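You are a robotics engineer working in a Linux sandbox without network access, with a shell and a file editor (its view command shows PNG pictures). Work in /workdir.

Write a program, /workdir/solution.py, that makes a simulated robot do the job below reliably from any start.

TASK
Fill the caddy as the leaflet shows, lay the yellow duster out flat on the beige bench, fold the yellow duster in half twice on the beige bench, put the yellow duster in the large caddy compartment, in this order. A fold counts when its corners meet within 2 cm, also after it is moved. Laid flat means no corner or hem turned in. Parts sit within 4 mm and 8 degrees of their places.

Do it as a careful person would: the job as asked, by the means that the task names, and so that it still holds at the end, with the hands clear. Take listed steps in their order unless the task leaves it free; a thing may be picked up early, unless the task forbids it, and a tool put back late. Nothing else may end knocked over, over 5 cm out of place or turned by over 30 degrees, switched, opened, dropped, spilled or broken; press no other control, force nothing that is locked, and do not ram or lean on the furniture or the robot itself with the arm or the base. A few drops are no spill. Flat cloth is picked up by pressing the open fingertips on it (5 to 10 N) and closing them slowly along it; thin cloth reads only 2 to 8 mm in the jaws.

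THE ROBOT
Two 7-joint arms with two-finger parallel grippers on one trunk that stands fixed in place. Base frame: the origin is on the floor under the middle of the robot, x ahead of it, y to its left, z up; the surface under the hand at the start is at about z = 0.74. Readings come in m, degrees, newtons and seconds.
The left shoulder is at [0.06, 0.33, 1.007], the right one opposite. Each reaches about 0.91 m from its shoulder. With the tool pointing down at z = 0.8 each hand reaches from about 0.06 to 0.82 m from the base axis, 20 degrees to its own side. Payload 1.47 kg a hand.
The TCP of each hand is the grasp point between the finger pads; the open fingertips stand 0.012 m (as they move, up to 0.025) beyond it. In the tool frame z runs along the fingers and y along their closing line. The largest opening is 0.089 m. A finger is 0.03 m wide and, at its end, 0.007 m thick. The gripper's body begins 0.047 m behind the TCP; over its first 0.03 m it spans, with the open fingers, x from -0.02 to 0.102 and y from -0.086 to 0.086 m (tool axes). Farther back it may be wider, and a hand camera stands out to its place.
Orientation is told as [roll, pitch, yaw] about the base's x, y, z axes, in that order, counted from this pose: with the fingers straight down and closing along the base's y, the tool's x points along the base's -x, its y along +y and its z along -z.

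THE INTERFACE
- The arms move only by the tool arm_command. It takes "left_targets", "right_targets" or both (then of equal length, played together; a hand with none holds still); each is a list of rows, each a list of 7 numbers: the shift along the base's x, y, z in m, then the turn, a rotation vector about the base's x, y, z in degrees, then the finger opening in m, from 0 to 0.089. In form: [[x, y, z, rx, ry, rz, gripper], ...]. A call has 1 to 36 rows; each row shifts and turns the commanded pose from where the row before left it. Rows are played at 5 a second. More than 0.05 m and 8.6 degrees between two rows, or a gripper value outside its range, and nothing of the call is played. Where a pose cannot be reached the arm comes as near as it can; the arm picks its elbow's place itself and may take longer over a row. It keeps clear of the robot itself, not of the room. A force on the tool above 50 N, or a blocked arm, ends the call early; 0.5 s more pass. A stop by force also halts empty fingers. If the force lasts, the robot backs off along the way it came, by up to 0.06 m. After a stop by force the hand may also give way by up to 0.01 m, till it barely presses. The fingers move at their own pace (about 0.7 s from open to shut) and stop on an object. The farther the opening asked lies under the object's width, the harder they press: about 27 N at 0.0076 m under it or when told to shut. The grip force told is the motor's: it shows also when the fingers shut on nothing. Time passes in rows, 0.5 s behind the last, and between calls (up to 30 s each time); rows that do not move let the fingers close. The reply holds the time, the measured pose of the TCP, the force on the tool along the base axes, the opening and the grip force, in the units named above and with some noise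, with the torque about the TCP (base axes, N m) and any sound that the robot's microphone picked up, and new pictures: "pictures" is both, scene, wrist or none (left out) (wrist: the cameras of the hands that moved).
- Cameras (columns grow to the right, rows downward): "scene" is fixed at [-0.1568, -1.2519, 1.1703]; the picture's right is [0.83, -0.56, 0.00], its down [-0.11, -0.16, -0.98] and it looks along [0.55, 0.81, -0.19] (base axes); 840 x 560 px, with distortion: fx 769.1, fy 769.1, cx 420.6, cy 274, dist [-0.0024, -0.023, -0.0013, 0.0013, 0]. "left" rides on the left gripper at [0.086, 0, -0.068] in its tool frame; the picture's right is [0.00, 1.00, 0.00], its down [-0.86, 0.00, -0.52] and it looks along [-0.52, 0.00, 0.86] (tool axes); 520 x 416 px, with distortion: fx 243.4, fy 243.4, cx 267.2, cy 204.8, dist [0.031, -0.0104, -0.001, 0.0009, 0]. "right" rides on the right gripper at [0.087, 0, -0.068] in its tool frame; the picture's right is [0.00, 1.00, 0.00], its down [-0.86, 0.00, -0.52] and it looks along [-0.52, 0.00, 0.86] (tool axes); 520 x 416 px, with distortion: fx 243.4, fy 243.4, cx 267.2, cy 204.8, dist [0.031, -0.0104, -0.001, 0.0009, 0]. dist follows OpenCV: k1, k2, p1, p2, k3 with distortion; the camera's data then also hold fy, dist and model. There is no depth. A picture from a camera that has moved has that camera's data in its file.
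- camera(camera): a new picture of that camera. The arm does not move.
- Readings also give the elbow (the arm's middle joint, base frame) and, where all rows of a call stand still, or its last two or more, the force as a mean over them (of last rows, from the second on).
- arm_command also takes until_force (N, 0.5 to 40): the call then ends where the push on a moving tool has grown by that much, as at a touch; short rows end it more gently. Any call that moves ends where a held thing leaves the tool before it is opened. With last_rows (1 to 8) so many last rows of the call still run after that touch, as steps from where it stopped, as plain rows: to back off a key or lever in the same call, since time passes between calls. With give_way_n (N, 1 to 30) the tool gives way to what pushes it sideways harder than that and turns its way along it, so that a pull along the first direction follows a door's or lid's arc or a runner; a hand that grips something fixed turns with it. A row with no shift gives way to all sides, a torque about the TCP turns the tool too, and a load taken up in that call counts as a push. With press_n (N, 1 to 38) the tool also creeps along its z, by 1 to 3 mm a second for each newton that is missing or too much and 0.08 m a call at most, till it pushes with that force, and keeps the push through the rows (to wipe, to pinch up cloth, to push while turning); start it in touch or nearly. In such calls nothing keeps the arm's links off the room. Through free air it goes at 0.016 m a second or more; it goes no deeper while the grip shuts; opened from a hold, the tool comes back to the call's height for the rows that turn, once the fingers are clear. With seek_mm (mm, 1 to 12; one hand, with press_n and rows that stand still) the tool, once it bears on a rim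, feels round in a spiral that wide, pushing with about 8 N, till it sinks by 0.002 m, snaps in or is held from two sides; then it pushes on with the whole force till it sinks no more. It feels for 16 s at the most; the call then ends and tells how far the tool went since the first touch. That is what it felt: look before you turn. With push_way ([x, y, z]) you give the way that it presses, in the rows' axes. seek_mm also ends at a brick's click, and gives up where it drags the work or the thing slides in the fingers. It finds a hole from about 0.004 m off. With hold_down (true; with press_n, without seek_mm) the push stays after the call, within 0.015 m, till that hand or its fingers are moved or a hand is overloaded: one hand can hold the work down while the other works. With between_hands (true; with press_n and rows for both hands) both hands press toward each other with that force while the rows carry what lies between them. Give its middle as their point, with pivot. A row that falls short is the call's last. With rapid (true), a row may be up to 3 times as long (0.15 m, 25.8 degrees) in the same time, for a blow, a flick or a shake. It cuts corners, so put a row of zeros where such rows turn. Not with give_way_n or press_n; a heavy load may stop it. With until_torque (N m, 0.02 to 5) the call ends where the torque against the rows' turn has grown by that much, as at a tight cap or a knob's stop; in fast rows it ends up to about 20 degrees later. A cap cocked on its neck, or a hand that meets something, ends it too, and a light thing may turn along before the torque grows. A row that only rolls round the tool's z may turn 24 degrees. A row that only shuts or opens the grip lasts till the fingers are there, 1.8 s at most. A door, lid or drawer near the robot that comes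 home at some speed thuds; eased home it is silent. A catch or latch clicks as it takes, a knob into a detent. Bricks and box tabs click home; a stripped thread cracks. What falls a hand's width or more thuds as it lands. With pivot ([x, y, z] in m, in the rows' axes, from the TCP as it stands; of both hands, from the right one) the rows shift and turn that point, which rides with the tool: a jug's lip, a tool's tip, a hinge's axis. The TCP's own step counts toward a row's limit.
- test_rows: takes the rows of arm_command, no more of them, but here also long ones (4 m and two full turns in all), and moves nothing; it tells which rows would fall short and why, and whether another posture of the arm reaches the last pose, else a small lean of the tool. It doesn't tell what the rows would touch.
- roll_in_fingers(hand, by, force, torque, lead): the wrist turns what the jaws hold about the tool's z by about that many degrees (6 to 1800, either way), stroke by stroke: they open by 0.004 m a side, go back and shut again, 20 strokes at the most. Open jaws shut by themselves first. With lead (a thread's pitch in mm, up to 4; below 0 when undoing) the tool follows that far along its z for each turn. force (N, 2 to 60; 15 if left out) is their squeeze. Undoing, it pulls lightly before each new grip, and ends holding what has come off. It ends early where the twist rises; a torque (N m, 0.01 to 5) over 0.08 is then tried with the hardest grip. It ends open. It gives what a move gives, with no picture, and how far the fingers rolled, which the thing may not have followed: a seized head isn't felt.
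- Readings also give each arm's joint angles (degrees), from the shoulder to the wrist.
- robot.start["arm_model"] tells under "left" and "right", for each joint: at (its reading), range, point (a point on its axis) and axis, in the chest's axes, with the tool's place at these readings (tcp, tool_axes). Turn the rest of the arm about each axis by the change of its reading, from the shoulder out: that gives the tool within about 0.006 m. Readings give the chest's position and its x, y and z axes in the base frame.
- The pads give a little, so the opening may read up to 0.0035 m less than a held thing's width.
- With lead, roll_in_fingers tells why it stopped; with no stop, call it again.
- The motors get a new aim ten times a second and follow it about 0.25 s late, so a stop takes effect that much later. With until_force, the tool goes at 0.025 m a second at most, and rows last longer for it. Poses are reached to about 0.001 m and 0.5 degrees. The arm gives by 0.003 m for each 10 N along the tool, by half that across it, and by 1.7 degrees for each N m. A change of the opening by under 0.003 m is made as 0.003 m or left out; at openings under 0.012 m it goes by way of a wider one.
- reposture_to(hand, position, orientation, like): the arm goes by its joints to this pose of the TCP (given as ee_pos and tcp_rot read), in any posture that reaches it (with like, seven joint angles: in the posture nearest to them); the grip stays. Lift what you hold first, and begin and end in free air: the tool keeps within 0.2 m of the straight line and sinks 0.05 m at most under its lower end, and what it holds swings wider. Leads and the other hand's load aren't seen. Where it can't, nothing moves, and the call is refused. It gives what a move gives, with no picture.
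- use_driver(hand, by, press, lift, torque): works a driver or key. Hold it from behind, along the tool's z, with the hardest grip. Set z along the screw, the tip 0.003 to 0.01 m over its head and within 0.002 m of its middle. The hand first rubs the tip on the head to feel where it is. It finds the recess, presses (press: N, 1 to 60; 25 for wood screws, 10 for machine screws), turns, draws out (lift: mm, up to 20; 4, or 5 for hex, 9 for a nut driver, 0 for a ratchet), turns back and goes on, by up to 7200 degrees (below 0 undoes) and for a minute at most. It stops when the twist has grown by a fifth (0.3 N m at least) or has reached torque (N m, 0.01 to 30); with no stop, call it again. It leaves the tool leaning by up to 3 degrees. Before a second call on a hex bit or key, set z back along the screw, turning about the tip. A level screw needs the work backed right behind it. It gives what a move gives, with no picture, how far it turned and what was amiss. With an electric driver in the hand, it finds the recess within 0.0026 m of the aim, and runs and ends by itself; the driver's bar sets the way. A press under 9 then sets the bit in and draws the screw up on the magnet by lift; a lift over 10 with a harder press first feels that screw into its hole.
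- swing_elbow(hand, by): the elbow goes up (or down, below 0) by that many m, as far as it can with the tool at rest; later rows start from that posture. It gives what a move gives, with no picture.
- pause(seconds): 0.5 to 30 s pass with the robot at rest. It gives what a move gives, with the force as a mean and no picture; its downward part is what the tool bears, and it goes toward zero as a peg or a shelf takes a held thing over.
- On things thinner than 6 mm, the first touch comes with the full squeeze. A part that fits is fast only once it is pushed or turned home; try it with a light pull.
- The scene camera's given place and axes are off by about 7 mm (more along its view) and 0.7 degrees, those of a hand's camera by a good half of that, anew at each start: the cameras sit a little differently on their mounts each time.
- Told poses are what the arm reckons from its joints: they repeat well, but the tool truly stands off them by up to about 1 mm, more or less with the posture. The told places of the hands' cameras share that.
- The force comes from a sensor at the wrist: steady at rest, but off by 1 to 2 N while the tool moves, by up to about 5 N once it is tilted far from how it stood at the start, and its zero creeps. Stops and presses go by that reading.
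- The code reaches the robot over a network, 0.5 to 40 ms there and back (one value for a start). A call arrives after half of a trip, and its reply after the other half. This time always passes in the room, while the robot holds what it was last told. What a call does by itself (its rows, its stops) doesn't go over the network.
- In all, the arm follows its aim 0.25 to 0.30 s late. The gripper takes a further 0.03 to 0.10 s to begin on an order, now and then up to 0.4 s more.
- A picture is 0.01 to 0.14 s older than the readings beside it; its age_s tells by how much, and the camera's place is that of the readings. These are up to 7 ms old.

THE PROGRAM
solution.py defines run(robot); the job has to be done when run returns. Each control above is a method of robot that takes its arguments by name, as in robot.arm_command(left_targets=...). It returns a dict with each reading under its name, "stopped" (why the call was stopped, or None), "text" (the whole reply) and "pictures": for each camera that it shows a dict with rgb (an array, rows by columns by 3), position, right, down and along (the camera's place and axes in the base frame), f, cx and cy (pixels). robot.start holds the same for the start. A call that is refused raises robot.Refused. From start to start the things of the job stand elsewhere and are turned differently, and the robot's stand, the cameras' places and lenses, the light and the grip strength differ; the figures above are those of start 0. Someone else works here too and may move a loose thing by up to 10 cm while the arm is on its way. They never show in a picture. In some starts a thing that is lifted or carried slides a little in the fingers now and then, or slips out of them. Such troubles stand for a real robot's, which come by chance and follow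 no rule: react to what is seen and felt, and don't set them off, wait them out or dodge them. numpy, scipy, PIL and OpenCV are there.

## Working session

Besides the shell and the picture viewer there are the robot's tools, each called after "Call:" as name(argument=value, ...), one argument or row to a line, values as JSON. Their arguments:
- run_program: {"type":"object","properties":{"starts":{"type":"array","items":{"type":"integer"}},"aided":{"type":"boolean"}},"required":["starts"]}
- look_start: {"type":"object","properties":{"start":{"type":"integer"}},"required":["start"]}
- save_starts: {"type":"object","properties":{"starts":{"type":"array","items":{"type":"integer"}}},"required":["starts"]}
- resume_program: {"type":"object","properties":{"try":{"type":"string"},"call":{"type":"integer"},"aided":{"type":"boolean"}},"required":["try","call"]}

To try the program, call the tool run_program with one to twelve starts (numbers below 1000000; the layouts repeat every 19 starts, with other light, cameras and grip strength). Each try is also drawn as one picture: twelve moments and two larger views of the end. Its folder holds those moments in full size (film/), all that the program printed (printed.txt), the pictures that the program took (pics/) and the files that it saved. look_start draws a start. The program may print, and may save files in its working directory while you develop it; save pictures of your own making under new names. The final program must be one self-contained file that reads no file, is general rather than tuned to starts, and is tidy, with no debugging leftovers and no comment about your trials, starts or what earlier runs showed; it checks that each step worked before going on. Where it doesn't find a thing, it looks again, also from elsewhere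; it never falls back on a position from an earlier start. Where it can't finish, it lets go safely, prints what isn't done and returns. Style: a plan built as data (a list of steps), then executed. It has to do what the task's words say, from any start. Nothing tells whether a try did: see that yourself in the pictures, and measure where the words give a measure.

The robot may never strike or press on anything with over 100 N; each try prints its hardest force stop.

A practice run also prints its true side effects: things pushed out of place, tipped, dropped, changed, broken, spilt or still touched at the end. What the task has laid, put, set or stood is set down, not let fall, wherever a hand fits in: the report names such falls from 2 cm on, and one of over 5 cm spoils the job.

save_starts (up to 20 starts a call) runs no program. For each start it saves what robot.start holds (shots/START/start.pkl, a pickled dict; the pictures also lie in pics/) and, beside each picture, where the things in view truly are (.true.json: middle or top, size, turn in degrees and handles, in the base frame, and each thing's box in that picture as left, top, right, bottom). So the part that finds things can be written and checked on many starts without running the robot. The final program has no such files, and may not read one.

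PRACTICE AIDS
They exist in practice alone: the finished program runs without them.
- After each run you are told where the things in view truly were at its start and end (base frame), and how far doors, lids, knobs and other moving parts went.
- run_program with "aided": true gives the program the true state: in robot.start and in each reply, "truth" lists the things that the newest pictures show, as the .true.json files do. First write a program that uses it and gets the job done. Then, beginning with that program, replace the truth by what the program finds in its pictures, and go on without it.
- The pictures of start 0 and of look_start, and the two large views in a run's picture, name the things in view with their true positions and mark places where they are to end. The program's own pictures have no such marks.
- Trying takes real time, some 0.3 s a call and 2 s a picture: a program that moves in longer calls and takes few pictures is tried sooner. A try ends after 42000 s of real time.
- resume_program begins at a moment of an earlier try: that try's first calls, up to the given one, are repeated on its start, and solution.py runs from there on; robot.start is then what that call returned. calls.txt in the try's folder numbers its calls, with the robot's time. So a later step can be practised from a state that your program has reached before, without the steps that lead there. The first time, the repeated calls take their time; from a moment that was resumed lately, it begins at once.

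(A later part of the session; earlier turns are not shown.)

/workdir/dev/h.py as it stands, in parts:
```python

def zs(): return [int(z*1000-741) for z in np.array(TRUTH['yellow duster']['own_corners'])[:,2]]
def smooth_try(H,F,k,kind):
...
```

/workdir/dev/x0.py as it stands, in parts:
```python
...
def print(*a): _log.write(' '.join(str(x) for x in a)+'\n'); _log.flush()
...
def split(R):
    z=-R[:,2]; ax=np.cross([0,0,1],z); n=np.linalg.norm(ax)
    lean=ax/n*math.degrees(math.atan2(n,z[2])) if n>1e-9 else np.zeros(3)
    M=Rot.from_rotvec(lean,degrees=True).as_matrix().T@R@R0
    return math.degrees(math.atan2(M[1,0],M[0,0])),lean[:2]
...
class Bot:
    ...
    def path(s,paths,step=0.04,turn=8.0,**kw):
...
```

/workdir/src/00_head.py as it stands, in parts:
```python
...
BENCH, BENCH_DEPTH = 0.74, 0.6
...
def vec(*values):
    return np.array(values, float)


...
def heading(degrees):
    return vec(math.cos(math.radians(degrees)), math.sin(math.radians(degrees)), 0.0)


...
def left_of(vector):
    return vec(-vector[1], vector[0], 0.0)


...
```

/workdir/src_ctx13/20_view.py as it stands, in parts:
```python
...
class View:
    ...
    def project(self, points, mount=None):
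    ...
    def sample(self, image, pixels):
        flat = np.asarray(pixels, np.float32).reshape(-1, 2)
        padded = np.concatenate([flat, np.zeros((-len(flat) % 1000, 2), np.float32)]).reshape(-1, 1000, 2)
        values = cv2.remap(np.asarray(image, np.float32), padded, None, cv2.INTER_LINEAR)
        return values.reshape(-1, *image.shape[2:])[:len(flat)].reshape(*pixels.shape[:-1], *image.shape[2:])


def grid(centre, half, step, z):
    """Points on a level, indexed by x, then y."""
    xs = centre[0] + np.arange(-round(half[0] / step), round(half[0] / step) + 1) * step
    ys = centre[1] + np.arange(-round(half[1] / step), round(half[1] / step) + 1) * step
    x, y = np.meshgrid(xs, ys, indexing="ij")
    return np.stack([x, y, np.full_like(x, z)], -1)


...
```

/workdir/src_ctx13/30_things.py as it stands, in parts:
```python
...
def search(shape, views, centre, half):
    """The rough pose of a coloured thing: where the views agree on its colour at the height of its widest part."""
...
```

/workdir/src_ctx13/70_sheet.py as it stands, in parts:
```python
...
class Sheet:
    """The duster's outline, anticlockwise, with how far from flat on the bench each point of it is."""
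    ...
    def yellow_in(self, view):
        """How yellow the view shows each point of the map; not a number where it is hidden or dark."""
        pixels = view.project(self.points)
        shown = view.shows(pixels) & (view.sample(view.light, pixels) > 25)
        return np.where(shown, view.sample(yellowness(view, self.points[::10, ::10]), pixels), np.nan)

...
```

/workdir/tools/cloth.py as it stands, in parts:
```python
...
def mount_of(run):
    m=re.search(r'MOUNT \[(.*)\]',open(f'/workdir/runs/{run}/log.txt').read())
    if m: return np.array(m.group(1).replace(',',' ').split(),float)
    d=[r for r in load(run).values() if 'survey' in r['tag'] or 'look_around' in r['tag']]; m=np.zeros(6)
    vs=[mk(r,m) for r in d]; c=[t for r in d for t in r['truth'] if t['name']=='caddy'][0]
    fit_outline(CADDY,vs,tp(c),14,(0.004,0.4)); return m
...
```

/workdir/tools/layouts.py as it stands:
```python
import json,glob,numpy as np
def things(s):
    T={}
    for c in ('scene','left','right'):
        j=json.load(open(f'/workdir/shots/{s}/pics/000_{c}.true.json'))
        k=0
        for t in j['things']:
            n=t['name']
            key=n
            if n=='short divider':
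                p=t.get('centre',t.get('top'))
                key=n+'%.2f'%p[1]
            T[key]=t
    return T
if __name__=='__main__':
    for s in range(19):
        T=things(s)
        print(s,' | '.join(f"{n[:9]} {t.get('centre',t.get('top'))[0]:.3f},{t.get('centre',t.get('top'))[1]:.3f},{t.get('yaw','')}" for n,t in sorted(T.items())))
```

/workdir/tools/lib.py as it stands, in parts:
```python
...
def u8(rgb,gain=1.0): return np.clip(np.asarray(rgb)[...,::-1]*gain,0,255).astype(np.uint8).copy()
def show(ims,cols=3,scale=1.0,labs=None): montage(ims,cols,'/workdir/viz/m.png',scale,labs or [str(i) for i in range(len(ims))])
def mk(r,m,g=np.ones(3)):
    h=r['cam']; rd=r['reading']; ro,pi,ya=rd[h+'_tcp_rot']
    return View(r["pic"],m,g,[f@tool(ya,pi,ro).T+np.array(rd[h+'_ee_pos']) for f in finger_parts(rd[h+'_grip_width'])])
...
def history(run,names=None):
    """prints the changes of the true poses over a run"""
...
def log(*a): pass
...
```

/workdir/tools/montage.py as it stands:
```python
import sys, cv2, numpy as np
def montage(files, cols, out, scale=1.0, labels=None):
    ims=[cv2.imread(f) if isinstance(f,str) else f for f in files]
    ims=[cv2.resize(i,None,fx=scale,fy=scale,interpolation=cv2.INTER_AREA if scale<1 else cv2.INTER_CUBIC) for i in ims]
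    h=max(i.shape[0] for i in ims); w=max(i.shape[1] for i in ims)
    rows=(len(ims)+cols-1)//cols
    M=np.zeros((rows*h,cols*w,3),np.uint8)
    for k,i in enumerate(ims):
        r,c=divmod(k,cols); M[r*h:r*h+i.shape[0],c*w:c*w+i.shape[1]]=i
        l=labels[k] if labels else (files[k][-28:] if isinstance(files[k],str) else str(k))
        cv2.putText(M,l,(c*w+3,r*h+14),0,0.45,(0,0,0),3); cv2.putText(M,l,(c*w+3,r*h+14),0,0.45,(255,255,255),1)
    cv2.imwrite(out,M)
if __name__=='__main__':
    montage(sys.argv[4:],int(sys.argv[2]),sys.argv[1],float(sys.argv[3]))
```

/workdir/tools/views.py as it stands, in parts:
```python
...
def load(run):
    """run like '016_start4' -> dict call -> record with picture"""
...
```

Call:
run_program(
  starts=[400,401,402,403,404,405,406,407,408,409],
  aided=true,
)

```text
start 400: the program ran to its end; ended at 763 s after 501 calls; force stops 0; side effects: none; picture: runs/084_start400/film.png
truly, at the start (base frame, m): caddy middle [0.52, 0.41, 0.765], turned -90.0 degrees; long divider middle [0.344, 0.41, 0.765], turned -90.0 degrees; short divider middle [0.379, 0.476, 0.765], turned -90.0 degrees; short divider middle [0.379, 0.344, 0.765], turned -90.0 degrees; glass spray bottle middle [0.267, 0.348, 0.816], turned -33.0 degrees; cream cleaner bottle middle [0.355, 0.6, 0.811], turned -24.0 degrees; pink sponge middle [0.293, 0.475, 0.77], turned -78.0 degrees; yellow duster middle [0.482, -0.068, 0.754], its own corners [[0.515, 0.018, 0.741], [0.594, -0.031, 0.745], [0.425, -0.22, 0.741], [0.361, 0.004, 0.741]], 40% lying open; beige bench top [0.53, -0.28, 0.74], turned -90.0 degrees; large caddy compartment top [0.52, 0.464, 0.743], turned -90.0 degrees; leaflet middle [0.734, 0.41, 0.873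], turned -90.0 degrees
truly, at the end (base frame, m): caddy middle [0.521, 0.41, 0.765], turned -90.0 degrees; long divider middle [0.521, 0.364, 0.766], turned -180.0 degrees; short divider middle [0.487, 0.309, 0.766], turned -90.0 degrees; short divider middle [0.555, 0.309, 0.766], turned 90.0 degrees; glass spray bottle middle [0.589, 0.31, 0.82], turned -91.0 degrees; cream cleaner bottle middle [0.521, 0.31, 0.815], turned -91.0 degrees; pink sponge middle [0.454, 0.308, 0.774], turned -89.0 degrees; yellow duster middle [0.52, 0.468, 0.748], its own corners [[0.441, 0.536, 0.745], [0.451, 0.531, 0.75], [0.45, 0.539, 0.748], [0.443, 0.533, 0.747]], 27% lying open; beige bench top [0.53, -0.28, 0.74], turned -90.0 degrees; large caddy compartment top [0.52, 0.464, 0.743], turned -90.0 degrees; leaflet middle [0.734, 0.41, 0.873], turned -90.0 degrees
Looking again: the far short divider is not in the hand.
The job is done.

start 401: the program ran to its end; ended at 1202 s after 718 calls; force stops 0; side effects: none; picture: runs/084_start401/film.png
truly, at the start (base frame, m): caddy middle [0.67, 0.46, 0.765], turned -90.0 degrees; long divider middle [0.494, 0.46, 0.765], turned -90.0 degrees; short divider middle [0.529, 0.526, 0.765], turned -90.0 degrees; short divider middle [0.529, 0.394, 0.765], turned -90.0 degrees; glass spray bottle middle [0.426, 0.305, 0.816], turned 151.0 degrees; cream cleaner bottle middle [0.434, 0.617, 0.811], turned 155.0 degrees; pink sponge middle [0.424, 0.471, 0.77], turned -117.0 degrees; yellow duster middle [0.633, 0.038, 0.753], its own corners [[0.687, 0.105, 0.741], [0.752, 0.04, 0.741], [0.507, 0.006, 0.741], [0.592, 0.151, 0.741]], 39% lying open; beige bench top [0.68, -0.23, 0.74], turned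 -90.0 degrees; large caddy compartment top [0.67, 0.514, 0.743], turned -90.0 degrees
truly, at the end (base frame, m): caddy middle [0.67, 0.461, 0.765], turned -90.0 degrees; long divider middle [0.669, 0.415, 0.766], turned -180.0 degrees; short divider middle [0.636, 0.359, 0.766], turned -89.0 degrees; short divider middle [0.704, 0.36, 0.766], turned -90.0 degrees; glass spray bottle middle [0.738, 0.362, 0.82], turned -90.0 degrees; cream cleaner bottle middle [0.67, 0.361, 0.815], turned -86.0 degrees; pink sponge middle [0.602, 0.36, 0.774], turned -90.0 degrees; yellow duster middle [0.661, 0.521, 0.748], its own corners [[0.589, 0.581, 0.754], [0.582, 0.586, 0.745], [0.583, 0.587, 0.746], [0.587, 0.59, 0.754]], 27% lying open; beige bench top [0.68, -0.23, 0.74], turned -90.0 degrees; large caddy compartment top [0.669, 0.515, 0.743], turned -90.0 degrees
Could not put the duster in the large compartment: the duster's corners do not meet.
The job is done.

start 402: the program ran to its end; ended at 747 s after 487 calls; force stops 0; side effects: none; picture: runs/084_start402/film.png
truly, at the start (base frame, m): caddy middle [0.561, 0.49, 0.765], turned -89.0 degrees; long divider middle [0.394, 0.46, 0.765], turned -90.0 degrees; short divider middle [0.429, 0.526, 0.765], turned -90.0 degrees; short divider middle [0.429, 0.394, 0.765], turned -90.0 degrees; glass spray bottle middle [0.333, 0.311, 0.816], turned -95.0 degrees; cream cleaner bottle middle [0.34, 0.668, 0.811], turned 144.0 degrees; pink sponge middle [0.332, 0.466, 0.77], turned -115.0 degrees; yellow duster middle [0.487, 0.067, 0.755], its own corners [[0.545, 0.135, 0.741], [0.602, 0.048, 0.741], [0.378, 0.067, 0.741], [0.434, 0.191, 0.741]], 37% lying open; beige bench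 top [0.58, -0.23, 0.74], turned -90.0 degrees; large caddy compartment top [0.56, 0.544, 0.743], turned -89.0 degrees; leaflet middle [0.789, 0.489, 0.873], turned -88.0 degrees
truly, at the end (base frame, m): caddy middle [0.561, 0.489, 0.765], turned -89.0 degrees; long divider middle [0.563, 0.443, 0.766], turned -179.0 degrees; short divider middle [0.529, 0.387, 0.766], turned -89.0 degrees; short divider middle [0.598, 0.389, 0.766], turned -89.0 degrees; glass spray bottle middle [0.63, 0.39, 0.82], turned -90.0 degrees; cream cleaner bottle middle [0.563, 0.388, 0.815], turned -87.0 degrees; pink sponge middle [0.495, 0.387, 0.774], turned -89.0 degrees; yellow duster middle [0.555, 0.549, 0.748], its own corners [[0.474, 0.614, 0.745], [0.482, 0.605, 0.759], [0.48, 0.615, 0.747], [0.477, 0.61, 0.747]], 27% lying open; beige bench top [0.58, -0.23, 0.74], turned -90.0 degrees; large caddy compartment top [0.56, 0.543, 0.743], turned -89.0 degrees
The job is done.

start 403: the program ran to its end; ended at 872 s after 545 calls; force stops 0; side effects: none; picture: runs/084_start403/film.png
truly, at the start (base frame, m): caddy middle [0.615, 0.353, 0.765], turned -89.0 degrees; long divider middle [0.444, 0.36, 0.765], turned -90.0 degrees; short divider middle [0.479, 0.426, 0.765], turned -90.0 degrees; short divider middle [0.479, 0.294, 0.765], turned -90.0 degrees; glass spray bottle middle [0.37, 0.515, 0.816], turned 87.0 degrees; cream cleaner bottle middle [0.391, 0.382, 0.811], turned -74.0 degrees; pink sponge middle [0.375, 0.137, 0.77], turned 70.0 degrees; yellow duster middle [0.549, -0.035, 0.756], its own corners [[0.595, 0.041, 0.746], [0.668, -0.038, 0.741], [0.437, -0.073, 0.742], [0.49, 0.057, 0.741]], 34% lying open; beige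 bench top [0.63, -0.33, 0.74], turned -90.0 degrees; large caddy compartment top [0.614, 0.407, 0.743], turned -89.0 degrees; leaflet middle [0.834, 0.36, 0.873], turned -90.0 degrees
truly, at the end (base frame, m): caddy middle [0.616, 0.354, 0.765], turned -89.0 degrees; long divider middle [0.618, 0.308, 0.766], turned 1.0 degrees; short divider middle [0.585, 0.252, 0.766], turned 91.0 degrees; short divider middle [0.653, 0.254, 0.766], turned -89.0 degrees; glass spray bottle middle [0.687, 0.256, 0.82], turned -89.0 degrees; cream cleaner bottle middle [0.619, 0.254, 0.815], turned -90.0 degrees; pink sponge middle [0.551, 0.252, 0.774], turned -88.0 degrees; yellow duster middle [0.611, 0.414, 0.748], its own corners [[0.529, 0.476, 0.745], [0.534, 0.469, 0.751], [0.534, 0.477, 0.748], [0.529, 0.474, 0.746]], 27% lying open; beige bench top [0.63, -0.33, 0.74], turned -90.0 degrees; large caddy compartment top [0.615, 0.408, 0.743], turned -89.0 degrees
The job is done.

start 404: the program ran to its end; ended at 1014 s after 595 calls; force stops 0; side effects: none; picture: runs/084_start404/film.png
truly, at the start (base frame, m): caddy middle [0.709, 0.44, 0.765], turned -89.0 degrees; long divider middle [0.544, 0.41, 0.765], turned -90.0 degrees; short divider middle [0.579, 0.476, 0.765], turned -90.0 degrees; short divider middle [0.579, 0.344, 0.765], turned -90.0 degrees; glass spray bottle middle [0.477, 0.217, 0.816], turned 55.0 degrees; cream cleaner bottle middle [0.463, 0.535, 0.811], turned -171.0 degrees; pink sponge middle [0.485, 0.324, 0.77], turned -73.0 degrees; yellow duster middle [0.657, -0.019, 0.756], its own corners [[0.739, 0.042, 0.741], [0.768, -0.059, 0.741], [0.52, -0.045, 0.741], [0.643, 0.101, 0.741]], 40% lying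 open; beige bench top [0.73, -0.28, 0.74], turned -90.0 degrees; large caddy compartment top [0.708, 0.494, 0.743], turned -89.0 degrees
truly, at the end (base frame, m): caddy middle [0.708, 0.44, 0.765], turned -89.0 degrees; long divider middle [0.709, 0.393, 0.766], turned -179.0 degrees; short divider middle [0.675, 0.338, 0.766], turned -89.0 degrees; short divider middle [0.743, 0.339, 0.766], turned -89.0 degrees; glass spray bottle middle [0.777, 0.339, 0.82], turned -88.0 degrees; cream cleaner bottle middle [0.709, 0.34, 0.815], turned -89.0 degrees; pink sponge middle [0.641, 0.339, 0.774], turned -89.0 degrees; yellow duster middle [0.703, 0.497, 0.748], its own corners [[0.631, 0.567, 0.748], [0.634, 0.57, 0.749], [0.636, 0.564, 0.752], [0.628, 0.57, 0.745]], 27% lying open; beige bench top [0.73, -0.28, 0.74], turned -90.0 degrees; large caddy compartment top [0.708, 0.494, 0.743], turned -89.0 degrees
The job is done.

start 405: the program ran to its end; ended at 923 s after 596 calls; force stops 0; side effects: none; picture: runs/084_start405/film.png
truly, at the start (base frame, m): caddy middle [0.516, 0.277, 0.765], turned -91.0 degrees; long divider middle [0.344, 0.31, 0.765], turned -90.0 degrees; short divider middle [0.379, 0.376, 0.765], turned -90.0 degrees; short divider middle [0.379, 0.244, 0.765], turned -90.0 degrees; glass spray bottle middle [0.266, 0.065, 0.816], turned 151.0 degrees; cream cleaner bottle middle [0.266, 0.286, 0.811], turned 172.0 degrees; pink sponge middle [0.302, 0.515, 0.77], turned 37.0 degrees; yellow duster middle [0.484, -0.109, 0.755], its own corners [[0.541, -0.049, 0.743], [0.599, -0.139, 0.741], [0.389, -0.112, 0.741], [0.429, 0.029, 0.741]], 41% lying open; beige bench top [0.53, -0.38, 0.74],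 turned -90.0 degrees; large caddy compartment top [0.516, 0.331, 0.743], turned -91.0 degrees; leaflet middle [0.734, 0.31, 0.873], turned -90.0 degrees
truly, at the end (base frame, m): caddy middle [0.515, 0.277, 0.765], turned -91.0 degrees; long divider middle [0.515, 0.231, 0.766], turned 179.0 degrees; short divider middle [0.481, 0.176, 0.766], turned 90.0 degrees; short divider middle [0.549, 0.175, 0.766], turned -91.0 degrees; glass spray bottle middle [0.582, 0.177, 0.82], turned -92.0 degrees; cream cleaner bottle middle [0.515, 0.176, 0.815], turned -91.0 degrees; pink sponge middle [0.446, 0.176, 0.774], turned -90.0 degrees; yellow duster middle [0.513, 0.335, 0.748], its own corners [[0.439, 0.408, 0.747], [0.445, 0.405, 0.748], [0.443, 0.403, 0.749], [0.439, 0.405, 0.745]], 27% lying open; beige bench top [0.53, -0.38, 0.74], turned -90.0 degrees; large caddy compartment top [0.516, 0.331, 0.743], turned -91.0 degrees; leaflet middle [0.734, 0.31, 0.873], turned -90.0 degrees
Looking again: the far short divider is not in the hand.
Could not fold the duster in half: the duster could not be taken by its middle.
The job is done.

start 406: the program ran to its end; ended at 693 s after 453 calls; force stops 0; side effects: none; picture: runs/084_start406/film.png
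truly, at the start (base frame, m): caddy middle [0.65, 0.412, 0.765], turned -89.0 degrees; long divider middle [0.494, 0.36, 0.765], turned -90.0 degrees; short divider middle [0.529, 0.426, 0.765], turned -90.0 degrees; short divider middle [0.529, 0.294, 0.765], turned -90.0 degrees; glass spray bottle middle [0.388, 0.132, 0.816], turned 117.0 degrees; cream cleaner bottle middle [0.429, 0.312, 0.811], turned -50.0 degrees; pink sponge middle [0.425, 0.469, 0.77], turned -73.0 degrees; yellow duster middle [0.572, -0.124, 0.754], its own corners [[0.629, -0.032, 0.742], [0.684, -0.114, 0.741], [0.457, -0.185, 0.741], [0.489, -0.023, 0.741]], 42% lying open; beige bench top [0.68, -0.33, 0.74], turned -90.0 degrees; large caddy compartment top [0.649, 0.466, 0.743], turned -89.0 degrees
truly, at the end (base frame, m): caddy middle [0.658, 0.414, 0.765], turned -88.0 degrees; long divider middle [0.659, 0.368, 0.766], turned -178.0 degrees; short divider middle [0.627, 0.312, 0.766], turned 92.0 degrees; short divider middle [0.695, 0.314, 0.766], turned -88.0 degrees; glass spray bottle middle [0.729, 0.317, 0.82], turned -88.0 degrees; cream cleaner bottle middle [0.661, 0.314, 0.815], turned -89.0 degrees; pink sponge middle [0.594, 0.313, 0.774], turned -88.0 degrees; yellow duster middle [0.65, 0.474, 0.748], its own corners [[0.574, 0.546, 0.746], [0.581, 0.545, 0.748], [0.58, 0.543, 0.75], [0.574, 0.537, 0.745]], 28% lying open; beige bench top [0.68, -0.33, 0.74], turned -90.0 degrees; large caddy compartment top [0.656, 0.468, 0.743], turned -88.0 degrees
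The job is done.

start 407: the program ran to its end; ended at 723 s after 461 calls; force stops 0; side effects: none; picture: runs/084_start407/film.png
truly, at the start (base frame, m): caddy middle [0.72, 0.41, 0.765], turned -90.0 degrees; long divider middle [0.544, 0.41, 0.765], turned -90.0 degrees; short divider middle [0.579, 0.476, 0.765], turned -90.0 degrees; short divider middle [0.579, 0.344, 0.765], turned -90.0 degrees; glass spray bottle middle [0.494, 0.25, 0.816], turned 73.0 degrees; cream cleaner bottle middle [0.464, 0.323, 0.811], turned 174.0 degrees; pink sponge middle [0.468, 0.408, 0.77], turned -100.0 degrees; yellow duster middle [0.698, 0.001, 0.756], its own corners [[0.752, 0.065, 0.741], [0.795, -0.027, 0.741], [0.556, -0.037, 0.741], [0.717, 0.089, 0.741]], 32% lying open; beige bench top [0.73, -0.28, 0.74], turned -90.0 degrees; large caddy compartment top [0.72, 0.464, 0.743], turned -90.0 degrees
truly, at the end (base frame, m): caddy middle [0.72, 0.411, 0.765], turned -90.0 degrees; long divider middle [0.721, 0.365, 0.766], turned -179.0 degrees; short divider middle [0.687, 0.31, 0.766], turned 91.0 degrees; short divider middle [0.755, 0.311, 0.766], turned 91.0 degrees; glass spray bottle middle [0.788, 0.312, 0.82], turned -89.0 degrees; cream cleaner bottle middle [0.72, 0.312, 0.815], turned -93.0 degrees; pink sponge middle [0.653, 0.31, 0.774], turned -89.0 degrees; yellow duster middle [0.725, 0.467, 0.748], its own corners [[0.655, 0.542, 0.747], [0.659, 0.542, 0.748], [0.658, 0.54, 0.754], [0.655, 0.537, 0.745]], 26% lying open; beige bench top [0.73, -0.28, 0.74], turned -90.0 degrees; large caddy compartment top [0.72, 0.465, 0.743], turned -90.0 degrees
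Looking again: the sponge is not in the hand.
The job is done.

start 408: the program ran to its end; ended at 1395 s after 795 calls; force stops 0; side effects: none; picture: runs/084_start408/film.png
truly, at the start (base frame, m): caddy middle [0.562, 0.346, 0.765], turned -89.0 degrees; long divider middle [0.394, 0.36, 0.765], turned -90.0 degrees; short divider middle [0.429, 0.426, 0.765], turned -90.0 degrees; short divider middle [0.429, 0.294, 0.765], turned -90.0 degrees; glass spray bottle middle [0.318, 0.144, 0.816], turned 154.0 degrees; cream cleaner bottle middle [0.401, 0.561, 0.811], turned 145.0 degrees; pink sponge middle [0.344, 0.295, 0.77], turned -81.0 degrees; yellow duster middle [0.504, -0.068, 0.756], its own corners [[0.578, -0.021, 0.741], [0.619, -0.115, 0.741], [0.399, -0.081, 0.741], [0.487, 0.032, 0.741]], 36% lying open; beige bench top [0.58, -0.33, 0.74], turned -90.0 degrees; large caddy compartment top [0.561, 0.4, 0.743], turned -89.0 degrees; leaflet middle [0.784, 0.344, 0.873], turned -91.0 degrees
truly, at the end (base frame, m): caddy middle [0.561, 0.347, 0.765], turned -89.0 degrees; long divider middle [0.562, 0.301, 0.766], turned -179.0 degrees; short divider middle [0.529, 0.246, 0.766], turned 91.0 degrees; short divider middle [0.597, 0.247, 0.766], turned -89.0 degrees; glass spray bottle middle [0.63, 0.248, 0.82], turned -88.0 degrees; cream cleaner bottle middle [0.563, 0.246, 0.815], turned -88.0 degrees; pink sponge middle [0.495, 0.247, 0.774], turned -89.0 degrees; yellow duster middle [0.566, 0.403, 0.748], its own corners [[0.496, 0.473, 0.749], [0.496, 0.475, 0.75], [0.497, 0.472, 0.752], [0.494, 0.473, 0.745]], 27% lying open; beige bench top [0.58, -0.33, 0.74], turned -90.0 degrees; large caddy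 compartment top [0.561, 0.401, 0.743], turned -89.0 degrees
Could not fold the duster in half: the duster's corners do not meet.
The job is done.

start 409: the program ran to its end; ended at 858 s after 552 calls; force stops 0; side effects: none; picture: runs/084_start409/film.png
truly, at the start (base frame, m): caddy middle [0.712, 0.426, 0.765], turned -92.0 degrees; long divider middle [0.544, 0.41, 0.765], turned -90.0 degrees; short divider middle [0.579, 0.476, 0.765], turned -90.0 degrees; short divider middle [0.579, 0.344, 0.765], turned -90.0 degrees; glass spray bottle middle [0.473, 0.32, 0.816], turned 35.0 degrees; cream cleaner bottle middle [0.522, 0.608, 0.811], turned 111.0 degrees; pink sponge middle [0.476, 0.415, 0.77], turned -88.0 degrees; yellow duster middle [0.682, -0.03, 0.755], its own corners [[0.761, 0.038, 0.741], [0.803, -0.065, 0.741], [0.58, -0.041, 0.741], [0.642, 0.094, 0.741]], 40% lying open; beige bench top [0.73, -0.28, 0.74], turned -90.0 degrees; large caddy compartment top [0.714, 0.48, 0.743], turned -92.0 degrees
truly, at the end (base frame, m): caddy middle [0.713, 0.426, 0.765], turned -92.0 degrees; long divider middle [0.711, 0.379, 0.766], turned 178.0 degrees; short divider middle [0.675, 0.326, 0.766], turned -92.0 degrees; short divider middle [0.742, 0.323, 0.766], turned -92.0 degrees; glass spray bottle middle [0.776, 0.323, 0.82], turned -93.0 degrees; cream cleaner bottle middle [0.71, 0.325, 0.815], turned -91.0 degrees; pink sponge middle [0.641, 0.327, 0.774], turned -93.0 degrees; yellow duster middle [0.71, 0.486, 0.748], its own corners [[0.633, 0.556, 0.745], [0.64, 0.548, 0.753], [0.638, 0.557, 0.748], [0.636, 0.552, 0.747]], 27% lying open; beige bench top [0.73, -0.28, 0.74], turned -90.0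 degrees; large caddy compartment top [0.715, 0.48, 0.743], turned -92.0 degrees
Looking again: the cream cleaner is not in the hand.
Looking again: the cream cleaner is not in the hand.
The job is done.
```

```bash
cd /workdir; python tools/sum.py 084
```

```text
400 fit 1.9mm 1.0° SLIP {the far short divider is not in the hand.} @389 . 0/4/9/5 0/0/0/0 H6 w2.9 Q10 w4.4 S12 (s8 158 r55) {done} 763
401 fit 1.3mm 4.0° @376 ... 0/3/4/0 H9 w2.8 Q11 w4.3 S10 (s8 153 r1079) {!put D in the large compartment: D's corners do not meet.} @784 . F .. 0/0/0/0 H5 w2.8 Q11 w4.3 S12 (s3 153 r59) {done} 1202
402 fit 0.7mm 2.0° @382 . 0/2/0/5 0/6/0/0 H8 w2.9 Q14 w4.3 S18 (s7 154 r80) {done} 747
403 fit 1.9mm 1.0° @415 .... 0/2/1/0 H7 w2.8 Q12 w4.8 S10 (s7 155 r0) {done} 872
404 fit 2.0mm 1.0° @325 ........ 5/0/0/0 H8 w2.7 Q9 w4.3 S12 (s5 156 r457) {done} 1014
405 fit 2.0mm 1.0° SLIP {the far short divider is not in the hand.} @566 . 0/2/0/2 {!fold D in half: D could not be taken by its middle.} @654 0/2/0/2 H5 w2.9 Q6 w4.5 S7 (s5 153 r0) {done} 923
406 fit 1.6mm 1.0° @376 . 0/3/0/3 H11 w2.8 Q11 w4.6 S11 (s5 154 r87) {done} 693
407 fit 1.3mm 3.0° SLIP {the sponge is not in the hand.} @412 . 0/3/2/0 H11 w2.7 Q10 w4.4 S10 (s3 152 r13) {done} 722
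408 fit 1.5mm 1.0° @462 .. 0/0/0/3 H10 {!fold D in half: D's corners do not meet.} @656 ....... 0/5/6/0 3/0/0/12 H8 w2.8 Q7 w4.4 S8 (s3 153 r23) {done} 1395
409 fit 1.4mm 1.0° SLIP {the cream cleaner is not in the hand.} SLIP {the cream cleaner is not in the hand.} @501 . 0/1/12/10 0/1/0/0 H7 w3.0 Q13 w4.8 S13 (s7 156 r34) {done} 858
```

```bash
cd /workdir && cp -r src src_ctx14a && for s in 401 404 402; do grep -m3 "camera left look_from<check_stowed" runs/084_start$s/log.txt | awk '{printf "%s ",$1}'; echo; done; grep -B1 -A1 "PEEK halved" runs/084_start408/log.txt | head -0; grep -E "^(SEE|PEEK halved)" runs/084_start408/log.txt | sed -n 4,5p | cut -c1-220; grep -B6 "could not be taken" runs/084_start405/log.txt | cut -c1-150; cat tools/views.py | head -30
```

```text
#486 #489 #492 
#579 #582 #585 
#468 #471 #474 
SEE 0.507 0.0096 [154. 307. 141. 308.] curl 260 blunt 10.4 ruf 421 open 0.5 top 0.758 gaps [302, 5, 299, 10, 306, 295] at [ 0.387 -0.079] z [0, 0, 1, 5]
PEEK halved open 0.5 top 0.758 gaps [302, 5, 299, 10, 306, 295] [[1, 154, 0], [-2, -148, 0], [-5, -152, 1], [6, 147, 5]]
STEP fold the duster in half
HALVE 24 0 (0, 0) {'left': (0.515,-0.123,-90), 'right': (0.514,-0.388,90)} {'left': (0.475,-0.087,-90), 'right': (0.475,-0.353,90)}
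  #446 652s/582 travel<pinch<halve l:[ 0.5148 -0.1233 0.9548] [ -0.1 -0.2 -90.3] F[-0.1 0.4 0.5] T[-0.07 -0.02 0.01] w0.0602 j[45, 36, 0, 68, 0, 75, 1
  #447 654s/584 travel<pinch<halve r:[ 0.5143 -0.3874 0.954 ] [ 0.  0. 89.6] F[-0.4 -0.1 0.2] T[ 0.01 -0.07 0. ] w0.0595 j[-15, -1, 8, 121, 0, 61, 83]
  #448 camera left unmoved<pinch<halve
  #449 camera right unmoved<pinch<halve
PRINT Could not fold the duster in half: the duster could not be taken by its middle.
import sys,glob,pickle,cv2,os,numpy as np
sys.path.insert(0,'/workdir/tools')
from montage import montage
def load(run):
    """run like '016_start4' -> dict call -> record with picture"""
    d={}
    for f in sorted(glob.glob(f'/workdir/runs/{run}/v_*.pkl')):
        r=pickle.load(open(f,'rb')); n=int(f[-8:-4]); r['n']=n
        g=sorted(glob.glob(f'/workdir/runs/{run}/pics/*.png'))[3+len(d):]
        if 'rgb' not in r['pic']: r['pic']['rgb']=cv2.imread(g[0])[:,:,::-1].copy()
        d[n]=r
    return d
if __name__=='__main__':
    cols=int(sys.argv[1]); sc=float(sys.argv[2]); ims=[];labs=[]
    for a in sys.argv[3:]:
        run,*idx=a.split(':'); d=load(run)
        for n in (eval('['+idx[0]+']') if idx else d):
            if n not in d: continue
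            i=d[n]['pic']['rgb'][:,:,::-1].copy()
            if d[n]['cam']=='scene': i=cv2.resize(i,(624,416),interpolation=cv2.INTER_AREA)[:,52:572]
            ims.append(i); labs.append(f"{run.split('start')[1]}#{n} {d[n]['tag'][:28]}")
    montage(ims,cols,'/workdir/viz/m.png',sc,labs)
```

```bash
cd /workdir && n=$(grep -B12 -m1 "PEEK halved" runs/084_start408/log.txt | grep "camera left" | awk '{printf "%s,",substr($1,2)}'); python tools/views.py 3 1.0 084_start401:486,489 084_start404:579 084_start405:448,449 084_start408:$(echo $n | cut -d, -f2)
```

```text
(no output)
```

View /workdir/viz/m.png

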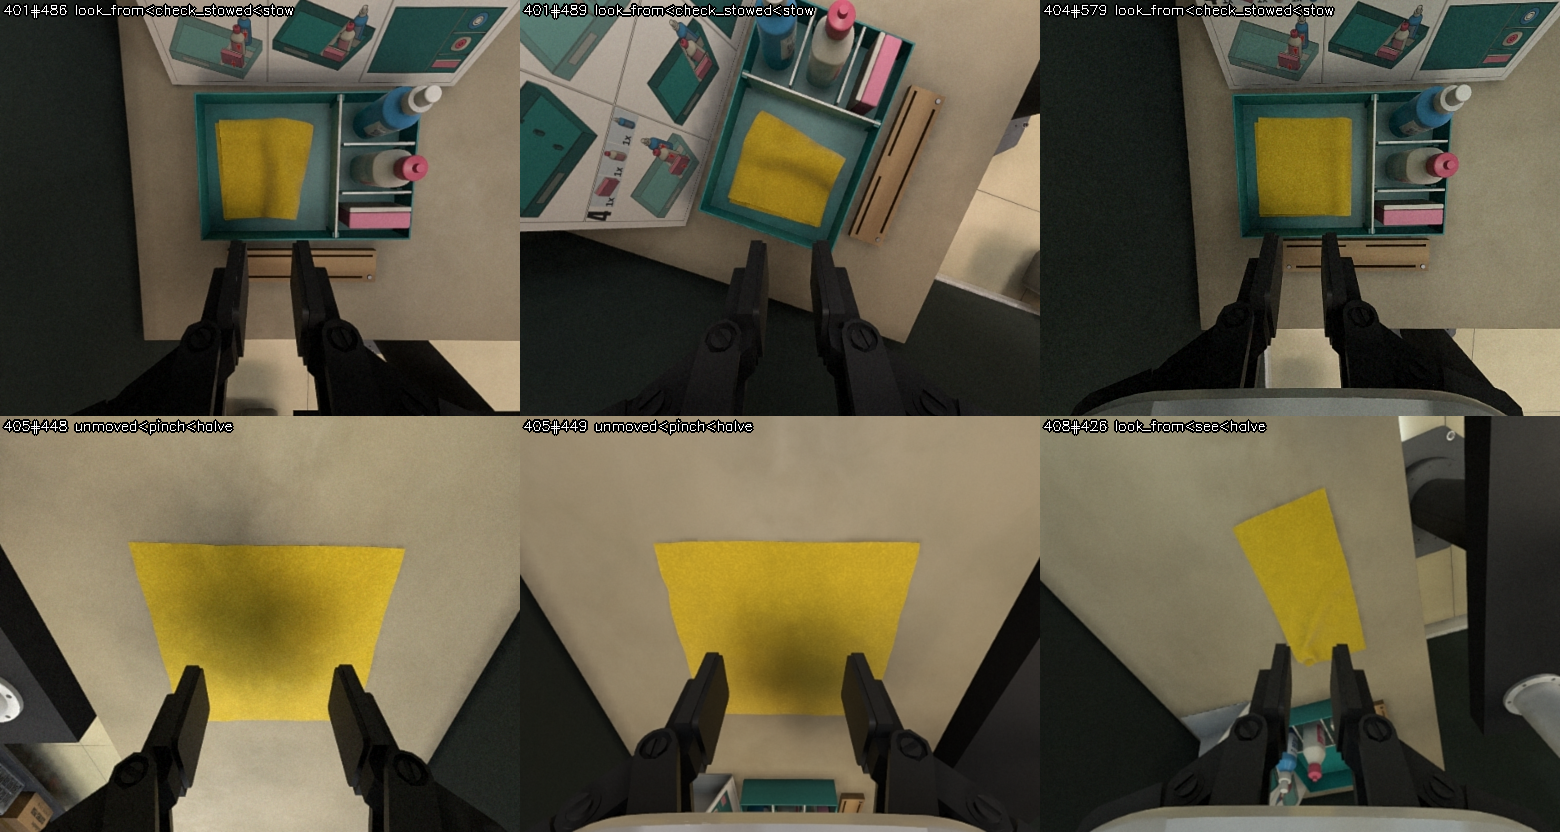

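```bash
cd /workdir && cat tools/lib.py; grep -E "^(SEE|PAIR|PINCH|STRETCH|FETCH|SETDOWN)" runs/084_start404/log.txt | head -34 | sed -E 's/\[array.*//; s/^SEE (\S+) .* open/SEE \1 open/; s/ at .*//' | tr '\n' ' ' | sed 's/SEE/\nSEE/g'; echo;  grep -E "^(SEE|PAIR|PINCH|STRETCH|FETCH|SETDOWN)" runs/084_start408/log.txt | sed -E 's/\[array.*//; s/^SEE (\S+) .* open/SEE \1 open/; s/ at .*//' | tr '\n' ' ' | sed 's/SEE/\nSEE/g' | sed -n 6,13p
```

```text
import glob,sys,pickle,json
for _f in sorted(glob.glob('/workdir/src/*.py')): exec(compile(open(_f).read(),_f,'exec'))
sys.path.insert(0,'/workdir/tools')
from montage import montage
from views import load
from layouts import things as layout
np.set_printoptions(precision=4,suppress=True,linewidth=180)
def u8(rgb,gain=1.0): return np.clip(np.asarray(rgb)[...,::-1]*gain,0,255).astype(np.uint8).copy()
def show(ims,cols=3,scale=1.0,labs=None): montage(ims,cols,'/workdir/viz/m.png',scale,labs or [str(i) for i in range(len(ims))])
def mk(r,m,g=np.ones(3)):
    h=r['cam']; rd=r['reading']; ro,pi,ya=rd[h+'_tcp_rot']
    return View(r["pic"],m,g,[f@tool(ya,pi,ro).T+np.array(rd[h+'_ee_pos']) for f in finger_parts(rd[h+'_grip_width'])])
def err(p,t): return f"({(p.x-t['centre'][0])*1000:.1f},{(p.y-t['centre'][1])*1000:.1f},{wrap(p.yaw-t['yaw']-90):.1f})" if p else None
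def tp(t): return Pose(*t['centre'][:2],t['yaw']+90)
def history(run,names=None):
    """prints the changes of the true poses over a run"""
    last={}
    for n,r in load(run).items():
        k=0
        for t in r['truth'] or []:
            nm=t['name']
            if nm=='short divider': nm+=str(k); k+=1
            if 'centre' not in t or nm in('yellow duster',) or (names and nm not in names): continue
            v=(t['centre'],t.get('yaw'),t.get('tilt'))
            if last.get(nm)!=v: print(n,r['tag'][:24],nm,*v)
            last[nm]=v
def log(*a): pass
terr=tlie=lambda *a:''

SEE 0.383 open 0.4 top 0.792 gaps [105, 248, 191, 113, 236, 203] PAIR 0.153 52 (0, 0) c3:26 c2:13 PINCH [0.0011, 0.0024]  
SEE 0.398 open 0.41 top 0.794 gaps [112, 266, 212, 109, 257, 205] PAIR 0.138 60 (0, 0) c3:41 c2:41 PINCH [0.0081, 0.0043]  STRETCH 0.1504 
SEE 0.617 open 0.61 top 0.775 gaps [168, 213, 92, 210, 271, 215] PAIR 0.154 99 (0, 0) c0:34 c1:37 PINCH [0.0049, 0.0032]  STRETCH 0.1903 
SEE 0.777 open 0.77 top 0.769 gaps [199, 302, 182, 286, 366, 333] PAIR 0.139 80 (0, 0) c3:9 c2:49 PINCH [0.0027, 0.0019]  STRETCH 0.1344 
SEE 0.799 open 0.78 top 0.761 gaps [198, 305, 167, 232, 361, 273] PAIR 0.146 82 (0, 0) c0:21 c1:54 PINCH [0.0041, 0.0024]  STRETCH 0.1468 
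SEE 0.789 open 0.77 top 0.768 gaps [200, 303, 147, 283, 353, 324] PAIR 0.151 86 (0, 0) c3:38 c2:38 PINCH [0.0041, 0.0024]  STRETCH 0.1514 
SEE 0.824 open 0.81 top 0.762 gaps [203, 306, 270, 226, 368, 336] PAIR 0.147 88 (0, 0) c0:20 c1:52 PINCH [0.0024, 0.0024]  STRETCH 0.1947 
SEE 0.899 open 0.87 top 0.765 gaps [240, 305, 300, 279, 391, 402] PAIR 0.198 83 (0, 0) c3:54 c2:49 PINCH [0.0024, 0.0024]  STRETCH 0.2017 
SEE 1.043 open 1.0 top 0.747 gaps [302, 307, 304, 304, 427, 433] PINCH [0.0027, 0.0032]  
SEE 0.522 open 0.51 top 0.749 gaps [300, 5, 303, 8, 299, 304] 
SEE 0.507 open 0.5 top 0.758 gaps [302, 5, 299, 10, 306, 295] PAIR 0.204 89 (0, 0) c3:46 c1:48 PINCH [0.0069, 0.0028]  STRETCH 0.2071 
SEE 0.493 open 0.5 top 0.773 gaps [296, 14, 295, 14, 298, 294] PAIR 0.195 98 (0, 0) c0:53 c1:49 PINCH [0.0023, 0.0028]  STRETCH 0.1981 
SEE 0.505 open 0.51 top 0.77 gaps [305, 8, 293, 31, 302, 297] PAIR 0.205 81 (0, 0) c3:43 c2:49 PINCH [0.006, 0.008]  STRETCH 0.2069 
SEE 0.488 open 0.5 top 0.77 gaps [302, 5, 269, 41, 298, 273] PAIR 0.199 77 (0, 0) c3:24 c2:49 PINCH [0.0053, 0.0076]  STRETCH 0.1982 
SEE 0.49 open 0.49 top 0.77 gaps [301, 4, 269, 30, 298, 273] PAIR 0.209 77 (0, 0) c3:87 c1:141 PINCH [0.0037, 0.0032]  STRETCH 0.2132 
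SEE 0.531 open 0.53 top 0.762 gaps [306, 24, 301, 22, 311, 297] PAIR 0.198 97 (0, 0) c3:53 c1:47 PINCH [0.0039, 0.0048]  STRETCH 0.2058 
SEE 0.849 open 0.84 top 0.763 gaps [303, 229, 290, 201, 380, 351] PAIR 0.2 85 (0, 0) c0:56 c1:52 PINCH [0.0023, 0.0023]  STRETCH 0.1993 
SEE 1.004 open 0.96 top 0.759 gaps [265, 305, 303, 296, 403, 424] PAIR 0.201 89 (0, 0) c3:55 c2:52 PINCH [0.0028, 0.0028]  STRETCH 0.2012 
```

```bash
cd /workdir && cat > tools/tops.py <<'EOF'
"""tops.py RUN_start first last : bench maps of the SEE states with the pinches that followed"""
from lib import *
import re
run=sys.argv[1]; D=load(run); L=open(f'/workdir/runs/{run}/log.txt').read().split('\n')
mount=np.array(eval(re.search(r'\[.*?\]',next(l for l in L if l.startswith('MOUNT')))[0]))
states=[]; cams=[]
for l in L:
    m=re.match(r'  #(\d+) camera left look_from<see',l)
    if m: cams.append(int(m[1]))
    if l.startswith('SEE'): states.append([cams[-4:],[]])
    if states and re.match(r'  #\d+ \S+ pinch<',l):
        states[-1][1]=[(np.array(a.split(),float),float(b.split()[2])) for a,b in re.findall(r'[lr]:\[(.*?)\] \[(.*?)\]',l)]
ims=[]
for cs,ps in states[int(sys.argv[2]):int(sys.argv[3])]:
    v=mk(D[cs[0]],mount); t=[t for t in D[cs[0]]['truth'] if t['name']=='yellow duster'][0]; c=np.array(t['centre'])
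    P=grid(c,(0.19,0.19),0.001,BENCH+0.004)[::-1,::-1]; g=v.sample(v.rgb,v.project(P)); lum=g.mean(2); ref=np.median(lum[150:230,150:230])
    im=u8(g*(np.clip((lum/ref-1)*2.5+1,0.1,1.6)*ref/(lum+1))[...,None]*1.1)
    px=lambda p:(int(190-(p[1]-c[1])*1000),int(190-(p[0]-c[0])*1000))
    for k,p in enumerate(t['own_corners']): cv2.circle(im,px(p),4,(0,0,255),1); cv2.putText(im,f"{k}z{int(p[2]*1000-741)}",px(p),0,0.4,(255,255,255),1)
    for p,yaw in ps: cv2.line(im,px(p+left_of(heading(yaw))*0.02),px(p-left_of(heading(yaw))*0.02),(255,0,0),2)
    ims.append(im)
show(ims,4)
EOF
cd tools && python tops.py 084_start404 0 8
```

```text
(no output)
```

View /workdir/viz/m.png

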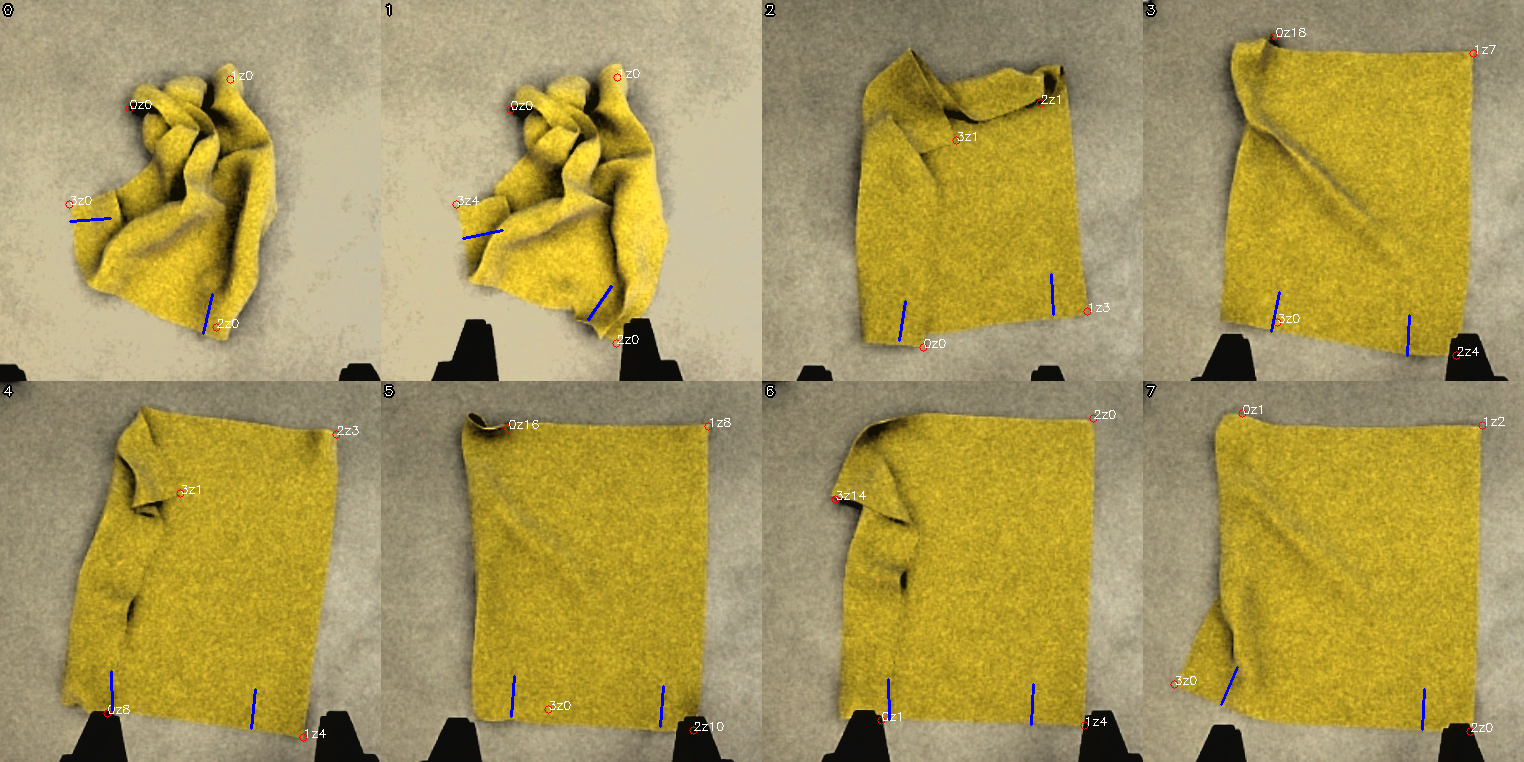

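```bash
cd /workdir/tools && cat > /tmp/a.py <<'EOF'
from lib import *
import re
history('084_start406',['caddy'])
run='084_start405'; D=load(run); L=open(f'/workdir/runs/{run}/log.txt').read().split('\n')
mount=np.array(eval(re.search(r'\[.*?\]',next(l for l in L if l.startswith('MOUNT')))[0]))
ns=[n for n in D if n<446][-4:]
sh=Sheet([mk(D[n],mount) for n in ns],vec(0.515,-0.255,BENCH))
for n,m in((448,mount),(449,np.zeros(6))):
    y=sh.yellow_in(mk(D[n],m)); 
    for it in (9,12,15):
        bad=(y<0.3)&ndimage.binary_erosion(sh.inside,iterations=it); print(n,it,bad.sum(),sh.points[bad].mean(0) if bad.any() else '')
EOF
PYTHONPATH=. python /tmp/a.py | head -30
cat > corners.py <<'EOF'
"""corner stacks at 'quartered' and 'stowed', layers ordered by the folding"""
import glob,sys,numpy as np
np.set_printoptions(precision=1,suppress=True,linewidth=200)
R={'halved':[],'quartered':[],'stowed':[]}
for f in sorted(sum((glob.glob(f'/workdir/runs/{a}_*/log.txt') for a in sys.argv[1:]),[])):
    import pickle,re,os
    for l in open(f):
        m=re.match(r'  #(\d+) camera left unmoved<pinch<halve',l)
        if m:
            t=[t for t in pickle.load(open(os.path.dirname(f)+'/v_%04d.pkl'%int(m[1]),'rb'))['truth'] if t['name']=='yellow duster'][0]; C=np.array(t['own_corners'])
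            order=[int(np.argmax(C[:,:2]@d)) for d in ((1,1),(-1,1),(-1,-1),(1,-1))]
        if l.startswith('PEEK') and l.split()[1] in R:
            C=np.array(eval(l[l.index('[['):]))[order]; R[l.split()[1]].append((C[1:]-C[0]).ravel() if l.split()[1]!='halved' else np.r_[C[1]-C[0],C[2]-C[3]])
for k,v in R.items(): print(k,len(v),np.median(v,0),'sd',np.std(v,0))
EOF
python corners.py 084
```

```text
halved 12 [-2.  -3.5  2.  -3.5 -0.5  2. ] sd [2.7 5.3 2.1 2.2 4.  2.2]
quartered 11 [-3.  1.  2. -1.  1.  3. -6.  1.  7.] sd [5.4 1.8 1.1 3.2 2.3 2.4 6.2 2.3 1.8]
stowed 11 [ 2. -1.  2.  5.  1.  3.  7. -5.  7.] sd [1.3 3.9 1.  1.8 2.3 1.8 2.  4.4 2.6]Traceback (most recent call last):
  File "/tmp/a.py", line 1, in <module>
    from lib import *
  File "/workdir/tools/lib.py", line 2, in <module>
    for _f in sorted(glob.glob('/workdir/src/*.py')): exec(compile(open(_f).read(),_f,'exec'))
                                                      ~~~~^^^^^^^^^^^^^^^^^^^^^^^^^^^^^^^^^^^^
  File "/workdir/src/00_head.py", line 10, in <module>
    import cv2
ModuleNotFoundError: No module named 'cv2'
```

```bash
cd /workdir/tools && cp /tmp/a.py a.py && python a.py | head -30
```

```text
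6 look_from<survey<execute caddy [0.65, 0.412, 0.765] -89.0 0
51 tin<release<put caddy [0.649, 0.413, 0.765] -89.0 0
80 tin<close_on<take caddy [0.653, 0.414, 0.765] -88.0 0
120 tin<close_on<take caddy [0.657, 0.414, 0.765] -88.0 0
134 tin<release<put caddy [0.658, 0.414, 0.765] -88.0 0
448 9 0 
448 12 0 
448 15 0 
449 9 368 [ 0.5214 -0.1136  0.741 ]
449 12 0 
449 15 0 
```

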